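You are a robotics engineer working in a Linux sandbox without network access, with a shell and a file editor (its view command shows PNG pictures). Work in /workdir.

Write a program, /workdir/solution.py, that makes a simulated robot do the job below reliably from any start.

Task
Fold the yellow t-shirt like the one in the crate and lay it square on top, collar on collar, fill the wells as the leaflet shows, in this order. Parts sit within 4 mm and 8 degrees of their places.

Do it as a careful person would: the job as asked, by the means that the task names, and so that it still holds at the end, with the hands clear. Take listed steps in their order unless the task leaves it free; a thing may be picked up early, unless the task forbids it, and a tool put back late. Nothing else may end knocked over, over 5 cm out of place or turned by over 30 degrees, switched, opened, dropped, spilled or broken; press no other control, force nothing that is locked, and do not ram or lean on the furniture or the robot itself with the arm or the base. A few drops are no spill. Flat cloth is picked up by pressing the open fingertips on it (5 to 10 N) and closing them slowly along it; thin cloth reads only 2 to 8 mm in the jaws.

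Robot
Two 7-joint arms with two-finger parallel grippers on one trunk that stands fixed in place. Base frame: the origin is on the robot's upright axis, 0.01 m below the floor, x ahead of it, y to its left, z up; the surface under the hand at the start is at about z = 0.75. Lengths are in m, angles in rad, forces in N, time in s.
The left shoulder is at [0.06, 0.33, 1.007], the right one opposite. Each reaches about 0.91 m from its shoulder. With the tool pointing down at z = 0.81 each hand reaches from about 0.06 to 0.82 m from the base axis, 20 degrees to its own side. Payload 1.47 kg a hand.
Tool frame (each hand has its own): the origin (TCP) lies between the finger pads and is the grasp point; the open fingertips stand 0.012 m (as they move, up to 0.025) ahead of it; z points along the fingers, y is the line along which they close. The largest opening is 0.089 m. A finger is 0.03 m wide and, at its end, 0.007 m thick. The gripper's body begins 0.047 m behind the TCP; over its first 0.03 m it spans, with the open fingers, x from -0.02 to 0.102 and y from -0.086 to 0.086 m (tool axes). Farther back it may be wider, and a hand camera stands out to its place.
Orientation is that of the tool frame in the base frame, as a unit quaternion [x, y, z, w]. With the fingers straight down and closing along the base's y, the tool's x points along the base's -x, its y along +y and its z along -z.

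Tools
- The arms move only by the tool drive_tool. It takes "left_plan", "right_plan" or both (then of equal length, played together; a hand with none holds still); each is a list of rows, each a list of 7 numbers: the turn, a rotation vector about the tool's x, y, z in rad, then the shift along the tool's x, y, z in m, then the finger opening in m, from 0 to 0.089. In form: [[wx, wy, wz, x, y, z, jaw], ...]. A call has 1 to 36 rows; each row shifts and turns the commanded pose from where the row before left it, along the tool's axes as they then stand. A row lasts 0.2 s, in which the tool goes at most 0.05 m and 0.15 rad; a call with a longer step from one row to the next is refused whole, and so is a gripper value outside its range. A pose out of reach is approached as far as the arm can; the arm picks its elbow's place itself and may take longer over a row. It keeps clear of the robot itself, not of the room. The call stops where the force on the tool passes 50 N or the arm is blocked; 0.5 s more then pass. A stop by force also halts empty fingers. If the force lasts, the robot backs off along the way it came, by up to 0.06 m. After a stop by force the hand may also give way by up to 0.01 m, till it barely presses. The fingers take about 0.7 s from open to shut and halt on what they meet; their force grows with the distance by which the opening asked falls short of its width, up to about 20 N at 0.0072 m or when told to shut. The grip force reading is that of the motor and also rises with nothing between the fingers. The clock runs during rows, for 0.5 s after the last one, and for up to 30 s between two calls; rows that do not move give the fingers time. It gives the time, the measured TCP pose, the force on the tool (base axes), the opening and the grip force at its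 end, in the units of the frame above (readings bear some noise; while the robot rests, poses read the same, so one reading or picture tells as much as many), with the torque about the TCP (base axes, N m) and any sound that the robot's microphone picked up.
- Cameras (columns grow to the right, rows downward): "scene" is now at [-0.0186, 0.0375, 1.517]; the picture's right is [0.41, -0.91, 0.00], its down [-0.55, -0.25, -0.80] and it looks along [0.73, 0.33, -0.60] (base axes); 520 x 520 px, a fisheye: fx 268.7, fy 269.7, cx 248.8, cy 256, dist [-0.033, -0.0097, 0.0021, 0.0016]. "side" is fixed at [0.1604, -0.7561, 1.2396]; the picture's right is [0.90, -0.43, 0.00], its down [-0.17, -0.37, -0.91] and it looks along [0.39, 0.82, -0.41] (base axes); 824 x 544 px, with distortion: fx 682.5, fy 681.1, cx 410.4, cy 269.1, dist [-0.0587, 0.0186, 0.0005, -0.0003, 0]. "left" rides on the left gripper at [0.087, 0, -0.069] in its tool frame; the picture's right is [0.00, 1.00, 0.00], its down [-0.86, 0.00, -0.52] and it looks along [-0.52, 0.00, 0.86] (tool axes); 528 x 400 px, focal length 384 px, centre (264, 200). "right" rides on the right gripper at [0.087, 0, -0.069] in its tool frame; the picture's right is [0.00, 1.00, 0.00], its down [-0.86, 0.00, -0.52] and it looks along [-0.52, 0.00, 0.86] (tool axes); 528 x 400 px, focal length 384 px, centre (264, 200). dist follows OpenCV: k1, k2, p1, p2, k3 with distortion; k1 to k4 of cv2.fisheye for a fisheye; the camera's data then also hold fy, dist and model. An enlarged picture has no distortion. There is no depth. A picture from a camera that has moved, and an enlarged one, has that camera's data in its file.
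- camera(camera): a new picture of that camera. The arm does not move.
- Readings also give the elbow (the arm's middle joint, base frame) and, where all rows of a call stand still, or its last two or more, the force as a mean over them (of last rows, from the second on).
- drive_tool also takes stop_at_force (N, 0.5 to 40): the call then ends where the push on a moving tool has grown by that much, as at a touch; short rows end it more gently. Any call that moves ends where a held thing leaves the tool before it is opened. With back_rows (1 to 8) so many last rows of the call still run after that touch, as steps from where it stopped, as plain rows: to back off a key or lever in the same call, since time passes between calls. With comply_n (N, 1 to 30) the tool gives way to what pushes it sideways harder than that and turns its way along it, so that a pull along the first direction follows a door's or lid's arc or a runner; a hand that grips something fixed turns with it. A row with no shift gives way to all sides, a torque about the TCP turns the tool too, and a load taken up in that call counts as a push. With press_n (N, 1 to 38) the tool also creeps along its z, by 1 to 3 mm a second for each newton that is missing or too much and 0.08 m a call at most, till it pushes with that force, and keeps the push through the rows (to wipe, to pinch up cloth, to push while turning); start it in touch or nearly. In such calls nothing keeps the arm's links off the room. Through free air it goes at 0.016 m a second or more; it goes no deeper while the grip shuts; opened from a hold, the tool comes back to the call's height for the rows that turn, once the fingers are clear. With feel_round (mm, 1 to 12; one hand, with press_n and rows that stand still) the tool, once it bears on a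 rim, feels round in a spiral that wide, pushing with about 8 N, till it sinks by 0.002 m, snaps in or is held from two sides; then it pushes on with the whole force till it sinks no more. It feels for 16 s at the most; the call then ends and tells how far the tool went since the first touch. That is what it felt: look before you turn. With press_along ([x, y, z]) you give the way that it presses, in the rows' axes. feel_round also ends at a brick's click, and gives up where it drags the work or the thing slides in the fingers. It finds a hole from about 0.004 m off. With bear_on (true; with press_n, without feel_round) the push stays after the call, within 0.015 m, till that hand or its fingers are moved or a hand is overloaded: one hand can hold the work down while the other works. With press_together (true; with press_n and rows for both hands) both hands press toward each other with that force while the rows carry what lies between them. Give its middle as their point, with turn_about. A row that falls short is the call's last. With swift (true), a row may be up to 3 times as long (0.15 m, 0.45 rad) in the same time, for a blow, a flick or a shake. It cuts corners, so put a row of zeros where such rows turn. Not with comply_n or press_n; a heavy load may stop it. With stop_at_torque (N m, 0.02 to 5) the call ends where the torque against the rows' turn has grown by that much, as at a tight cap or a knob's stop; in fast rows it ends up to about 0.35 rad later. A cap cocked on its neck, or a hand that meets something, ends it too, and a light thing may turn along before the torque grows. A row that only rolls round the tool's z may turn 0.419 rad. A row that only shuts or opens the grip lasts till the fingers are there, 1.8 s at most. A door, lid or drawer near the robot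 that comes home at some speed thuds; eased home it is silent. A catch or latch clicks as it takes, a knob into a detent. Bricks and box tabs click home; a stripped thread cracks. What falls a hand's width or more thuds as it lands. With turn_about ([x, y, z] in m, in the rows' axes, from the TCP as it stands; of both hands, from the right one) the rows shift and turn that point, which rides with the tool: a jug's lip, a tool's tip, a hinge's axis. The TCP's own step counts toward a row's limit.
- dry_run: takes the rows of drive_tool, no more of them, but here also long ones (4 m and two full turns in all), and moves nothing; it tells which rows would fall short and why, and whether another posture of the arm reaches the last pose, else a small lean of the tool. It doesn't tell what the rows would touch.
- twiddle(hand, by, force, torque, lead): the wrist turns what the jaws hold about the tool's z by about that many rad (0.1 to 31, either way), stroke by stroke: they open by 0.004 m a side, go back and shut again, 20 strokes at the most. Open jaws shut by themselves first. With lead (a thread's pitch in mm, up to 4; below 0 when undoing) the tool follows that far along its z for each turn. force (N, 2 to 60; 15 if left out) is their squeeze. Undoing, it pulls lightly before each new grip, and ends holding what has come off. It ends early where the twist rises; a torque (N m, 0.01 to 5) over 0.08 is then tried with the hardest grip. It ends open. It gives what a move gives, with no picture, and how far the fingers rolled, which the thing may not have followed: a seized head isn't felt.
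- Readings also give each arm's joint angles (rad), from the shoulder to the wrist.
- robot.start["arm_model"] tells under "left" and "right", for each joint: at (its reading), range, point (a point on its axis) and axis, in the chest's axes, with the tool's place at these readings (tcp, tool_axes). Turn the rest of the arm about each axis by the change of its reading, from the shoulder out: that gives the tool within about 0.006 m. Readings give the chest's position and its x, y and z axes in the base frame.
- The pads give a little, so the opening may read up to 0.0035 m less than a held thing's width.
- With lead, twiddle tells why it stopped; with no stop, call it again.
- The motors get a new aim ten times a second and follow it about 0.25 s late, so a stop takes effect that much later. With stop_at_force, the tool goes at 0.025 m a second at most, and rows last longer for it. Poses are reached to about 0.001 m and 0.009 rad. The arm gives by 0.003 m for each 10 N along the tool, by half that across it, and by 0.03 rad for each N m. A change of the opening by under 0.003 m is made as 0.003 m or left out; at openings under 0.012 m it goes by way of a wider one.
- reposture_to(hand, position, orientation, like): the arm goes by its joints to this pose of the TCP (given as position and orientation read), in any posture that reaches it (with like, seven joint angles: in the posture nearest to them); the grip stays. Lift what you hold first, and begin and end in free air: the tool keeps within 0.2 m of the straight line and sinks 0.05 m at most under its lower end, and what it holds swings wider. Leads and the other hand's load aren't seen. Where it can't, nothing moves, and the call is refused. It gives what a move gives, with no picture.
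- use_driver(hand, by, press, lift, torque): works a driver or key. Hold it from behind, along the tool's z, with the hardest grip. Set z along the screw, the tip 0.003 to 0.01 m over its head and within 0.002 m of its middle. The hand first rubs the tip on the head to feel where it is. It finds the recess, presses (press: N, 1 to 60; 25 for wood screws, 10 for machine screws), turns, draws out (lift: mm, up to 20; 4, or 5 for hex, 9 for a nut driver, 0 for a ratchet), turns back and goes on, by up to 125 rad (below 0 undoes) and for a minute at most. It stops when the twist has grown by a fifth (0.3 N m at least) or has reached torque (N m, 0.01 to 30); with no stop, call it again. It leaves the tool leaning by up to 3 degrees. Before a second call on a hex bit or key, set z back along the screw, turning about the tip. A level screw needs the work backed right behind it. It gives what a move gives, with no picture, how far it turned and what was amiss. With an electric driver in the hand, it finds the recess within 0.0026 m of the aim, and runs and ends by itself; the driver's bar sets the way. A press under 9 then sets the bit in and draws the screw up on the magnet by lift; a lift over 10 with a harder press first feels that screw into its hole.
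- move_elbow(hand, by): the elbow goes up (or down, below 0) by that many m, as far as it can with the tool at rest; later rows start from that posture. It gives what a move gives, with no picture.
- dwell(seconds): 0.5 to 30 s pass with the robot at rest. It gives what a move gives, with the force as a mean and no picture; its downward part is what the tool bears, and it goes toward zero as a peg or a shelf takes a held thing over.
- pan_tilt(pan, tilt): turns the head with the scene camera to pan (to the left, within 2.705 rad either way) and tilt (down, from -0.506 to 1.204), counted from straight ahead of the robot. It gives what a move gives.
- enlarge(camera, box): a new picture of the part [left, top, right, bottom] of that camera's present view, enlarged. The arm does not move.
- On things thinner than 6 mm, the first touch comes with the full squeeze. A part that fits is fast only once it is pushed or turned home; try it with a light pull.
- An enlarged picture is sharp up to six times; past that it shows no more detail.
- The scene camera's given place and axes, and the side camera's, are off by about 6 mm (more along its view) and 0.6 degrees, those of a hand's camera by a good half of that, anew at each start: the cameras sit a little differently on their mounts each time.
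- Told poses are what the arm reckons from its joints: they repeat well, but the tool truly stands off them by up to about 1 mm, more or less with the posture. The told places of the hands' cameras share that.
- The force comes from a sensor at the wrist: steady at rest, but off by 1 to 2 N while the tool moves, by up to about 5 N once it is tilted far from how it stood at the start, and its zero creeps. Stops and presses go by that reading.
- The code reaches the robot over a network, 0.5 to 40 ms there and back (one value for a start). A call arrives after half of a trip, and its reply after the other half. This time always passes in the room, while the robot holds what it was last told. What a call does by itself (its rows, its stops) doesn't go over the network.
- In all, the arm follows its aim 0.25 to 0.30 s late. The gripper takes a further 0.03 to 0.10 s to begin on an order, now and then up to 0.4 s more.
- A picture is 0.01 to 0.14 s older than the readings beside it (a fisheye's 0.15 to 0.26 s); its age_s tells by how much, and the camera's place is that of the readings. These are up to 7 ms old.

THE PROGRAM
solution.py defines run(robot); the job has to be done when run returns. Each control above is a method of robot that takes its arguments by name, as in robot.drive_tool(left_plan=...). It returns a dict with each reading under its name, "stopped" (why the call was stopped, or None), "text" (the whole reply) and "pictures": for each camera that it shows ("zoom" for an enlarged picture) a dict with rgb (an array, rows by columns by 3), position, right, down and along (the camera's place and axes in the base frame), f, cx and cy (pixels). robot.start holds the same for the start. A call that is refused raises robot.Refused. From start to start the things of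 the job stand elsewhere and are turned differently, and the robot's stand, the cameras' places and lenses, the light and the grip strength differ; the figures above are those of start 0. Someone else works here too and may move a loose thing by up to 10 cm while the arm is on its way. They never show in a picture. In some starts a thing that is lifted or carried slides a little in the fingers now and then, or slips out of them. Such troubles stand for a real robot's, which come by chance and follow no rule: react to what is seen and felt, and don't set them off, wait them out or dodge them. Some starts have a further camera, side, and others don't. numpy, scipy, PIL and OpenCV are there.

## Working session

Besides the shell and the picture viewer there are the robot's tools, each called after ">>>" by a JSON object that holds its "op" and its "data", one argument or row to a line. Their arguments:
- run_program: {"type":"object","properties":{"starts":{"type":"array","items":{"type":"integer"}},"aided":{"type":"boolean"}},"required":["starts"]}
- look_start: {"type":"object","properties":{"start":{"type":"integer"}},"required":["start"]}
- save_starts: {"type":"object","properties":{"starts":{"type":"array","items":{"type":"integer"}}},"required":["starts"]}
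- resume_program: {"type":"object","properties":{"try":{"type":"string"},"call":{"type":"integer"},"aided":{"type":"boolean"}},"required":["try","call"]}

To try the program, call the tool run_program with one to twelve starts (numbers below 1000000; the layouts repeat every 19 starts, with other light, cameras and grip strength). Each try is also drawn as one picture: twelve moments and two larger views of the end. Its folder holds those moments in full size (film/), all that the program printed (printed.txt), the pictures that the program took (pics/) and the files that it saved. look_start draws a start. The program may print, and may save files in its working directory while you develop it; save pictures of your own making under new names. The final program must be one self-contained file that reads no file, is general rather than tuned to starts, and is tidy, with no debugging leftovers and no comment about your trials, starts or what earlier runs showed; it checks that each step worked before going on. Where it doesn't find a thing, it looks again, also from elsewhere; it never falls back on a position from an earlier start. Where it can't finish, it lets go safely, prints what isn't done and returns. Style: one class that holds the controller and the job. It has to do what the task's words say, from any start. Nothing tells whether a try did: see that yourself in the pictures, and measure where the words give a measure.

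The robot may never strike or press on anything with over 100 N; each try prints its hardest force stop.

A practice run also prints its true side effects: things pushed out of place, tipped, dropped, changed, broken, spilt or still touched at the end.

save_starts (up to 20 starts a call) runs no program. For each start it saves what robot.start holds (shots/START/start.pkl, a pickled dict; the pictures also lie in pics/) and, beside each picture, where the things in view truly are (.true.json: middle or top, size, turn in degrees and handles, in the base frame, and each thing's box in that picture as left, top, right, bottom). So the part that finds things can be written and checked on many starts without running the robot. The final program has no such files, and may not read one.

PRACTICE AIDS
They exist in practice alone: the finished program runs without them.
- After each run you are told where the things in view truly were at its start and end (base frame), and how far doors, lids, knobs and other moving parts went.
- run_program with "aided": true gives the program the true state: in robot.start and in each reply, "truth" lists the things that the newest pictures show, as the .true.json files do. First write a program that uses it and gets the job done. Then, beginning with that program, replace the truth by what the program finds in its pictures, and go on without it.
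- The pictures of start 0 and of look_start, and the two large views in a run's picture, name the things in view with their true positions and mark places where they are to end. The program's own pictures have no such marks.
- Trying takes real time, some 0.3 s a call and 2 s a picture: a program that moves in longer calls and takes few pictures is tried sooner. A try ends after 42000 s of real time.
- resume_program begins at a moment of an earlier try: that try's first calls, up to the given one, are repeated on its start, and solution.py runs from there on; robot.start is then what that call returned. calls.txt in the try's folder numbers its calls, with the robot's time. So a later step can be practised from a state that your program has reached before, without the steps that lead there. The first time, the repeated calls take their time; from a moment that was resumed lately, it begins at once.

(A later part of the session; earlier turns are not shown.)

View /workdir/tmp/a.png

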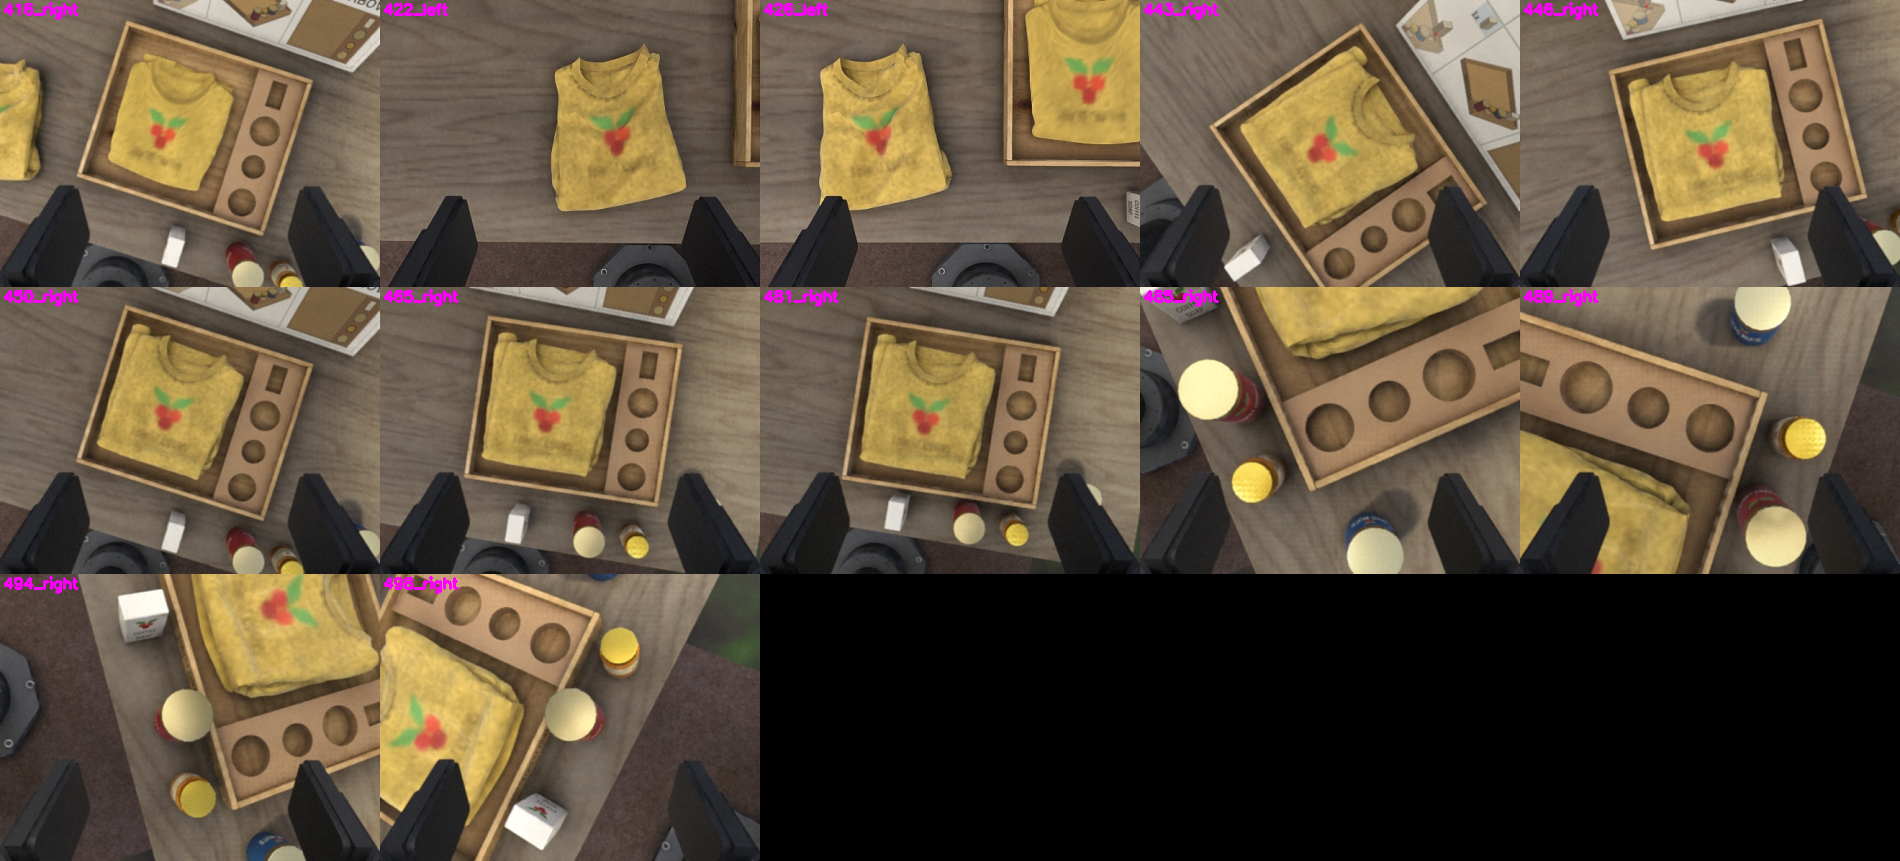

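```bash
cd /workdir && ls && ls src dev && cat tmp/cmpk.log | tail -5; ls -la tmp/cmpk.pkl; ps aux | grep cmpk | head; cat mk.sh; wc -l src/*
```

```text
dev
mk.sh
pics
runs
shots
solution.py
src
start0
tmp
dev:
__pycache__
base.py
cam.py
cm.py
cmpk.py
crate.py
d1.py
d10.py
d11.py
d12.py
d2.py
d3.py
d4.py
d5.py
d6.py
d7.py
d8.py
d9.py
drops.py
e1.py
e10.py
e11.py
e12.py
e13.py
e2.py
e3.py
e4.py
e5.py
e6.py
e7.py
e8.py
e9.py
ed.py
end.py
fan.py
fin.py
geo.py
half.py
hm.py
hooks.py
insp.py
keys.py
lay.py
lib2.py
lib3.py
map.sh
meas.py
mont.py
off.py
ol.py
pairs.py
pick.py
plan.py
raw.py
ref.py
replay.py
rounds.py
seq.py
show.py
soap.py
sol.py
stage.py
stands.py
stock.py
strip.py
sum.sh
sun.py
sun2.py
tail.py
trio.py
truth.py
w.sh
z.py

src:
00_head.py
05_util.py
06_shapes.py
10_motion.py
20_see.py
22_cal.py
24_fit.py
30_parts.py
40_clothsee.py
45_cloth.py
60_job.py
agent    25511  0.0  0.0   4320  2648 ?        S    03:58   0:00 grep cmpk
cd /workdir; cat src/[0-9]*.py > dev/sol.py; cat dev/sol.py "$@" > solution.py; python3 -c "import solution"
   43 src/00_head.py
   85 src/05_util.py
   24 src/06_shapes.py
  299 src/10_motion.py
   95 src/20_see.py
   45 src/22_cal.py
  126 src/24_fit.py
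  316 src/30_parts.py
  175 src/40_clothsee.py
  404 src/45_cloth.py
  118 src/60_job.py
 1730 totalls: cannot access 'tmp/cmpk.pkl': No such file or directory
```

```bash
cd /workdir && cat src/00_head.py src/05_util.py src/06_shapes.py src/10_motion.py
```

```text
"""Pack a gift crate: fold a t-shirt onto the one in the crate, then stand four parts in their wells."""
from collections import namedtuple
from itertools import cycle, islice, pairwise, product

import cv2
import numpy as np
from scipy.ndimage import binary_fill_holes, maximum_filter1d
from scipy.optimize import least_squares, minimize
from scipy.spatial.transform import Rotation

HANDS = ('left', 'right')
SIDE = dict(left=1, right=-1)
OUTWARD = dict(left=np.pi / 2, right=-np.pi / 2)     # headings of the tools with their cameras apart
UP = np.array([0.0, 0.0, 1.0])
FAR, LEFT = np.eye(2)
WIDE = 0.089                                # largest opening of the jaws
LENS = np.array([0.087, 0.0, -0.069])       # hand camera in the tool frame
LENS_TILT = 0.543                           # lean of the tool at which its camera looks straight down
WRIST = 0.247                               # from the wrist to the TCP
WRIST_REACH = 0.632                         # usable distance from shoulder to wrist

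CRATE = (0.0, 0.0, 0.311, 0.371)            # shapes in the crate's frame: x away from the robot, y to the left
CRATE_INSIDE = (0.0, 0.0, 0.295, 0.355)
RIM, STRIP, FLOOR = 0.036, 0.027, 0.008     # heights of the crate's rim, the top of its wells and its floor
PILE, PILE_TOP = (-0.003, 0.05, 0.244, 0.215), 0.029
HEM = 0.470                                 # depth on the bench at which the spread shirt has its hem
CELL = 0.002                                # grid on which cloth is mapped
BERRIES = 150                               # cells that the red of the shirt's print covers at least
PRINT = (-0.028, 0.0)                       # where that red lies on a folded shirt, from its middle

# In the leaflet's order: footprint, outline of the top, height, the well, and bands of colour by shares of the height.
Part = namedtuple('Part', 'size top height well bands')
PARTS = {
    'coffee tin': Part((0.052,), (0.052,), 0.095, (-0.1085, -0.1306, 0.054), dict(red=(0.03, 0.85))),
    'honey jar': Part((0.044,), (0.0385,), 0.065, (-0.036, -0.1306, 0.046), dict(amber=(0.05, 0.22), white=(0.33, 0.62))),
    'nut tin': Part((0.056,), (0.056,), 0.056, (0.0362, -0.1306, 0.058), dict(blue=(0.04, 0.8))),
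    'soap carton': Part((0.05, 0.028), (0.05, 0.028), 0.07, (0.1093, -0.1306, 0.052, 0.03), dict(white=(0.05, 0.95)))}
LEAVES = dict(green=(0.68, 0.82))           # the band of their labels' leaves, which tells top from bottom

# The left half of the shirt's outline when it lies flat, from the middle of its hem, with the collar toward the robot.
SHIRT = np.array([(0, 0), (0, 0.175), (-0.283, 0.17), (-0.27, 0.207), (-0.36, 0.265), (-0.472, 0.053), (-0.458, 0)])




def unit(v):
    v = np.asarray(v, float)
    return v / max(np.linalg.norm(v), 1e-9)


def norm(v):
    return np.linalg.norm(v, axis=-1)


def heading(v):
    return float(np.arctan2(v[1], v[0]))


def ray(angle):
    return np.stack([np.cos(angle), np.sin(angle)], -1)


def wrap(angle, period=2 * np.pi):
    return (angle + period / 2) % period - period / 2


def at(xy, z):
    """Points of the plane, set at height z."""
    xy = np.asarray(xy, float)
    return np.concatenate([xy, np.broadcast_to(np.asarray(z, float)[..., None], xy.shape[:-1] + (1,))], -1)


def outward(frame, points):
    """Points given in a plane frame (x, y, turn), in the frame around it."""
    c, s = ray(frame[2])
    return np.asarray(points, float) @ np.array([[c, s], [-s, c]]) + frame[:2]


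def inward(frame, points):
    c, s = ray(frame[2])
    return (np.asarray(points, float) - frame[:2]) @ np.array([[c, -s], [s, c]])


def tilt(lean, toward):
    """The turn that swings something pointing down toward the given heading."""
    return Rotation.from_rotvec(lean * np.array([np.sin(toward), -np.cos(toward), 0.0]))


def tool(yaw, lean=0.0):
    """Fingers down with the camera side toward yaw, then swung that way by lean."""
    return tilt(lean, yaw) * Rotation.from_euler('xz', [np.pi, yaw])


def grid(low, high, cell):
    """Points of a rectangle of the plane, as an array of x by y by 2."""
    return np.stack(np.meshgrid(*[np.arange(a, b, cell) for a, b in zip(low, high)], indexing='ij'), -1)


def disc(radius):
    return cv2.getStructuringElement(cv2.MORPH_ELLIPSE, (2 * radius + 1,) * 2)


def blobs(mask):
    """The connected pieces of a mask, largest first."""
    count, labels, stats, _ = cv2.connectedComponentsWithStats(mask.astype(np.uint8))
    return [labels == i for i in sorted(range(1, count), key=lambda i: -stats[i, cv2.CC_STAT_AREA])[:12]]


def lightness(rgb):
    """Levels on a scale on which edges count alike in the shade and in the sun, where the camera flattens them."""
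    rgb = rgb.astype(np.float32)
    return np.log(rgb / (1 - KK[0] * (rgb / 255) ** 4) + 25)


KK = [0.6]
def colours(rgb):
    """Masks of the colours that matter here. In the sun, yellow is clipped in red and green;
    white is what is paler than its surroundings."""
    r, g, b = np.moveaxis(rgb.astype(np.float32) + 4, -1, 0)
    clipped = (g > 220) & (g > 0.97 * r)
    yellow = (b < 0.68 * g + 1.5 * np.maximum(g - 0.88 * r, 0)) & (g > 0.72 * r) & (g < 1.06 * r) & (g > 35)
    return dict(yellow=yellow | (clipped & (b < 0.94 * g)),
                glare=clipped & (b >= 0.94 * g),
                red=(r > 1.45 * g) & (r > 1.45 * b) & (g < 1.3 * b) & (r > 35),
                amber=(b < 0.58 * g) & (g < 0.76 * r) & (r > 50),
                green=(g > 1.06 * r) & (g > 1.2 * b) & (g > 35),
                blue=(b > 1.3 * r) & (b > 1.1 * g) & (b > 25),
                white=(b > 0.76 * r) & (b < 1.3 * r) & (b > np.minimum(1.15 * cv2.blur(b, (151, 151)), 240)))
def outline(*shapes):
    """Points and normals' headings along circles (x, y, diameter) and rectangles (x, y, length, width)."""
    points, normals = [], []
    for x, y, *size in shapes:
        if len(size) == 1:
            angles = np.linspace(0, 2 * np.pi, 48, endpoint=False)
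            points.append([x, y] + size[0] / 2 * ray(angles))
        else:
            angles = np.repeat(np.arange(4) * np.pi / 2, 12)
            along = np.tile(np.linspace(-0.88, 0.88, 12), 4)[:, None] * ray(angles + np.pi / 2)
            points.append([x, y] + (ray(angles) + along) * size / 2)
        normals.append(angles)
    return np.concatenate(points), np.concatenate(normals)


def beyond(frame, size, points):
    """How far points lie outside a circle or rectangle of this size; below 0 inside it."""
    points = inward(frame, points)
    if len(size) == 1:
        return norm(points) - size[0] / 2
    out = abs(points) - np.divide(size, 2)
    return norm(np.maximum(out, 0)) + np.minimum(out.max(-1), 0)




class Packer:
    """Controller and job. Once the bench is found, x runs from its front edge to the back,
    y from the crate's left wall to the left and z from its top upward."""

    def __init__(self, robot):
        self.robot = robot
        self.last = robot.start
        self.model = robot.start.get('arm_model')
        self.origin = np.array([0.0, 0.0, 0.745])
        self.axes = Rotation.identity()
        self.jaw = {h: WIDE for h in HANDS}
        self.holding = set()
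        self.parked = set(HANDS)
        self.mount = {h: np.zeros(6) for h in HANDS}
        self.greys = {h: [] for h in HANDS}
        self.crate = None
        self.berths = {}
        self.line = self.fold_line = None
        self.bench = grid([-0.02, -0.3], [0.6, 0.82], CELL)
        self.shots = []
        self.cloth = None
        self.heaped, self.folded = True, False
        self.parts = {}
        self.ruled_out = []
        self.done = []

    # ------------------------------------------------------------------ moving

    def note(self, *words):
        print('[%.0f]' % self.last['time'], *[np.round(w, 4) if isinstance(w, (np.ndarray, float, np.floating)) else w for w in words], flush=True)

    def local(self, point):
        return self.axes.inv().apply(np.asarray(point, float) - self.origin)

    def pose(self, h):
        return self.local(self.last[h + '_position']), self.axes.inv() * Rotation.from_quat(self.last[h + '_orientation'])

    def width(self, h):
        return self.last[h + '_grip_width']

    def load(self, h):
        return self.last[h + '_wrist_force'][2]

    def shoulder(self, h):
        return self.local([0.06, 0.33 if h == 'left' else -0.33, 1.007])

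    def bearing(self, h, point):
        return heading(np.asarray(point)[:2] - self.shoulder(h)[:2])

    def distance(self, h, point):
        return float(norm(np.asarray(point)[:2] - self.shoulder(h)[:2]))

    def depth(self, h, y, reach):
        """How far along a line across the bench a hand gets with this reach."""
        x, dy = self.shoulder(h)[:2] - [0, y]
        return x + np.sqrt(max(0.0, reach ** 2 - dy ** 2))

    def stretch(self, h, p, R):
        """How far the wrist is from the shoulder with the tool at this pose."""
        z = R.apply(UP)
        v = p - WRIST * z - self.shoulder(h)
        return float(np.hypot(v @ z, norm(v - (v @ z) * z) - 0.076))

    @staticmethod
    def tip(jaw):
        """How far the fingertips stand ahead of the TCP at this opening."""
        return np.sqrt(0.055 ** 2 - (jaw / 2 - 0.009) ** 2) - 0.030

    def fingertips(self, h):
        p, R = self.pose(h)
        return p + R.apply(UP * self.tip(self.jaw[h]))

    def tips_at(self, xy, z, R, jaw):
        """The way point that has the fingertips over xy, their lowest corner at height z."""
        low = abs(R.apply([0.015, 0, 0])[2]) + abs(R.apply([0, jaw / 2 + 0.004, 0])[2])
        return at(xy, z + low) - R.apply(UP * self.tip(jaw)), R, jaw

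    def over(self, h, xy, z, yaw, jaw=0.0, lean=0.0):
        """Like tips_at, with the tool leaning from or toward the shoulder as much as the reach asks for."""
        yaw = np.clip(yaw, self.bearing(h, xy) - 2.8, self.bearing(h, xy) + 2.8)
        for lean in np.arange(lean - 4 * max(0.0, 0.27 - self.distance(h, xy)), 1.7, 0.03):
            way = self.tips_at(xy, z, tilt(lean, self.bearing(h, xy)) * tool(yaw), jaw)
            if self.stretch(h, *way[:2]) < WRIST_REACH - 0.006 or lean > 1.0 + 2.5 * z:
                break
        return way

    def yaw(self, h):
        """Heading of the tool's camera side, counted so that it lies within the wrist's turn."""
        p, R = self.pose(h)
        return self.yaw_of(h, p, R)

    def yaw_of(self, h, p, R):
        q = R.as_quat()
        return self.bearing(h, p) + wrap(2 * np.arctan2(q[1], q[0]) - self.bearing(h, p))

    def rows(self, ways, step, turn):
        """Rows of drive_tool that lead through way points (position, orientation, opening)."""
        now = {h: (*self.pose(h), self.jaw[h]) for h in ways}
        rows = {h: [] for h in ways}
        for goals in zip(*ways.values()):
            goals = dict(zip(ways, goals))
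            spin = {h: (now[h][1].inv() * goals[h][1]).as_rotvec() for h in ways}
            n = int(max(max(norm(goals[h][0] - now[h][0]) / step, norm(spin[h]) / turn) for h in ways)) + 1
            for h in ways:
                (p, R, jaw), (q, _, opening) = now[h], goals[h]
                for i in range(n):
                    shift = (R * Rotation.from_rotvec(spin[h] * i / n)).inv().apply((q - p) / n)
                    gap = np.clip(jaw + (opening - jaw) * (i + 1) / n, 0, WIDE)
                    rows[h].append([float(x) for x in (*spin[h] / n, *shift, gap)])
            now = goals
        return rows

    def move(self, ways, step=0.048, rest=0, slack=0.02, **options):
        """Drive through way points, {hand: [way, ...]}. Tells whether a stop that was asked for ended it.
        Raises RuntimeError where something held is lost, or the arm is stopped otherwise or falls short."""
        swift = step > 0.05
        if swift:
            options['swift'] = True
        rows = self.rows(ways, step, 0.4 if swift else 0.148)
        for h in ways:
            rows[h] += [[0.0] * 6 + rows[h][-1][6:]] * rest
        for first in range(0, len(rows[h]), 36):
            plans = {h + '_plan': rows[h][first:first + 36] for h in ways}
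            self.last = self.robot.drive_tool(**plans, **options)
            self.jaw.update({h: plans[h + '_plan'][-1][6] for h in ways})
            why = self.last['stopped']
            if not why:
                continue
            if 'left the tool' in why and not self.holding & set(ways):
                return self.move({h: w[-1:] for h, w in ways.items()}, step, rest, slack, **options)
            if 'asked' in why:
                return True
            raise RuntimeError(why)
        if not all(self.arrived(h, ways[h][-1]) for h in ways):
            self.last = self.robot.dwell(seconds=0.5)
        for h in ways:
            if norm(self.pose(h)[0] - ways[h][-1][0]) > slack:
                self.note('SHORT', h, ways[h][-1][0], self.pose(h)[0], self.last[h + '_joint angles'], self.last['text'][:400])
                raise RuntimeError('the %s arm falls short' % h)
        return False

    def go(self, h, *ways, **options):
        return self.move({h: list(ways)}, **options)

    def shifted(self, h, by, jaw=None):
        p, R = self.pose(h)
        return p + by, R, self.jaw[h] if jaw is None else jaw

    def arrived(self, h, way, within=0.004):
        p, R = self.pose(h)
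        return norm(p - way[0]) < within and (R.inv() * way[1]).magnitude() < 0.06

    def posture(self, h, way):
        """Joint angles that reach a way point with the elbow up and the forearm hardly rolled."""
        arm = self.model[h]
        goal = self.axes.apply(way[0]) + self.origin - self.last['chest position']

        def misses(angles):
            p, R = np.array(arm['tcp']), Rotation.from_matrix(np.transpose(arm['tool_axes']))
            for point, axis, by in reversed(list(zip(arm['point'], arm['axis'], angles - arm['at']))):
                turn = Rotation.from_rotvec(by * unit(axis))
                p, R = point + turn.apply(p - point), turn * R
            return [*p - goal, *0.3 * ((self.axes * way[1]).inv() * R).as_rotvec(), 0.01 * angles[2], 0.006 * angles[4]]

        swing, roll = heading(goal - arm['point'][0]), self.bearing(h, way[0]) - self.yaw_of(h, *way[:2])
        guess = np.clip([-SIDE[h] * swing, 0.2, 0, 1.6, 0, 0.8, -SIDE[h] * roll], -3, 3)
        return least_squares(misses, guess, bounds=np.transpose(arm['range']), max_nfev=15).x

    def swing(self, h, way):
        """Go toward a way point by the joints wherever a straight move would twist the arm out of its posture."""
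        now, like = self.last[h + '_joint angles'], self.posture(h, way)
        if (min(abs(now[1]), abs(like[1])) > 0.25 and now[1] * like[1] > 0 and now[3] > 0.5
                and max(abs(now[k] - like[k]) for k in (2, 4)) < 0.9 and abs(now[6] - like[6]) < 4):
            return
        try:
            self.last = self.robot.reposture_to(hand=h, position=(self.axes.apply(way[0]) + self.origin).tolist(),
                                                orientation=(self.axes * way[1]).as_quat().tolist(), like=like.tolist())
        except self.robot.Refused as e:
            self.note('REFUSED', h, e, now, like)
            return
        if self.last['stopped']:
            raise RuntimeError(self.last['stopped'])

    def travel(self, goals, clear=0.17, slack=0.008):
        """Take hands through free air to {hand: way}: up to a clear height, across, and down.
        A hand that has nothing to do is first put aside."""
        for h in set(HANDS) - set(goals) - self.parked - self.holding:
            self.park(h)
        self.parked -= set(goals)
        self.glide(goals, clear)
        if slack < np.inf and not all(self.arrived(h, goal) for h, goal in goals.items()):
            self.move({h: [goal] for h, goal in goals.items()}, rest=1, slack=slack)

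    def raised(self, h, way, z):
        """A way point lifted to a least height, and drawn toward the shoulder so far that the elbow stays bent."""
        p = at(way[0][:2], max(way[0][2], z))
        return p - max(0.0, self.stretch(h, p, way[1]) - WRIST_REACH) * at(ray(self.bearing(h, p)), 0.0), *way[1:]

    def glide(self, goals, clear=0.17):
        low = {h: [self.raised(h, self.shifted(h, 0), clear)] for h in goals if self.pose(h)[0][2] < clear - 0.01}
        if low:
            self.move(low, 0.1, slack=0.05)
        ways = {}
        for h, (q, S, jaw) in goals.items():
            top = self.raised(h, (q, S), clear)[0]
            self.swing(h, self.raised(h, (q, S), 0.18))
            p, R = self.pose(h)
            a, b = self.yaw(h), self.yaw_of(h, q, S)
            leans = [(X * tool(y).inv()).as_rotvec() for X, y in ((R, a), (S, b))]
            middle = Rotation.from_rotvec(np.mean(leans, 0)) * tool((a + b) / 2)
            ways[h] = [((p + top) / 2, middle, jaw), (top, S, jaw), (q, S, jaw)]
        self.move(ways, 0.13, slack=np.inf)

    def rest_pose(self, h):
        out = SIDE[h] * 0.5 - self.axes.as_rotvec()[2]
        return at(self.shoulder(h)[:2] + 0.36 * ray(out), 0.33), tool(out, 0.2), WIDE

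    def park(self, *hands):
        self.glide({h: self.rest_pose(h) for h in hands})
        self.parked |= set(hands)

    # ------------------------------------------------------------------ pictures

    def picture(self, h):
        """A picture of a hand's camera, with what is needed to project into it."""
        shot = self.robot.camera(camera=h)['pictures'][h]
        return self.balanced(dict(hand=h, rgb=shot['rgb'], f=shot['f'], position=np.array(shot['position']),
                                  centre=np.array([shot['cx'], shot['cy']]) - 0.5,
                                  axes=np.array([shot['right'], shot['down'], shot['along']]).T))

    def balanced(self, shot):
        """Take the camera's colour cast out of a picture, going by how it has shown the open grey fingers."""
        greys = self.greys[shot['hand']]
        if self.jaw[shot['hand']] == WIDE:
            patch = grid([0.45, 0.32], [0.5, 0.44], 0.005).reshape(-1, 2)
            columns, rows = (np.concatenate([patch, patch * [-1, 1]]) * shot['f'] + shot['centre']).astype(int).T
            grey = shot['rgb'][rows, columns].mean(0) + 1
            greys.append(grey / grey[1])
        gain, level = [1.05, 1.0, 0.96] / np.median(greys, 0), shot['rgb'] / 255
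        level *= gain + np.maximum(1 - gain, 0) * level ** 6
        return dict(shot, rgb=np.clip(255 * level + 0.5, 0, 255).astype(np.uint8))

    def camera(self, shot):
        """Place and axes of a picture's camera, corrected for how it sits on its mount."""
        mount = self.mount[shot['hand']]
        axes = self.axes.inv().as_matrix() @ shot['axes'] @ Rotation.from_rotvec(mount[3:]).as_matrix()
        return self.local(shot['position'] + shot['axes'] @ mount[:3]), axes

    def project(self, shot, points):
        eye, axes = self.camera(shot)
        v = (points - eye) @ axes
        return (shot['f'] * v[..., :2] / np.maximum(v[..., 2:], 1e-3) + shot['centre']).astype(np.float32)

    def sight(self, shot, pixels):
        """The camera's place and the directions in which it sees these pixels."""
        eye, axes = self.camera(shot)
        v = at((pixels - shot['centre']) / shot['f'], 1.0) @ axes.T
        return eye, v / norm(v)[..., None]

    @staticmethod
    def unhidden(shot):
        """1 where the open fingers do not cover the picture."""
        seen = np.ones(shot['rgb'].shape[:2], np.float32)
        finger = np.array([[1.2, 0.8], [1.2, 0.6], [0.60, 0.10], [0.38, 0.10], [0.30, 0.34], [0.36, 0.8]])
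        for side in (1, -1):
            cv2.fillPoly(seen, [(finger * [side, 1] * shot['f'] + shot['centre']).astype(np.int32)], 0)
        return seen

    def sample(self, shot, image, points):
        """What an image made from this picture holds at a 2-D array of points."""
        return cv2.remap(image, self.project(shot, points), None, cv2.INTER_LINEAR)

    def view_pose(self, h, point, distance, yaw, slant, around):
        """The pose that looks at a point from as near to this slant as the arm allows."""
        for slant in sorted(np.arange(-0.3, 1.2, 0.02), key=lambda s: abs(s - slant)):
            swing = tilt(slant, self.bearing(h, point)) * tilt(around, self.bearing(h, point) + np.pi / 2)
            R = swing * tool(yaw, LENS_TILT)
            p = point + swing.apply(UP * distance) - R.apply(LENS)
            ahead = (p - R.apply(UP * WRIST) - self.shoulder(h))[:2] @ ray(self.bearing(h, point))
            if ahead > 0.16 and self.stretch(h, p, R) < WRIST_REACH - 0.015:
                break
        return p, R, WIDE

    def look(self, h, xy, distance, turn=0.0, slant=0.0, z=0.0, around=0.0):
        """Take a picture of a place, the camera's side turned by so much from straight away from the shoulder.
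        The view slants away from the shoulder, and by around to the left."""
        way = self.view_pose(h, at(xy, z), distance, self.bearing(h, xy) + turn, slant, around)
        self.travel({h: way}, slack=np.inf)
        self.go(h, self.shifted(h, 0))
        return self.picture(h)

    def look_around(self, point, distance):
        return [self.look(self.nearer(point), point[:2], distance, 0.0, slant, point[2], around)
                for slant, around in ((0.75, 0), (0.15, 0.55), (-0.3, 0), (0.15, -0.55))]

    def nearer(self, xy):
        return min(HANDS, key=lambda h: self.distance(h, xy))
```

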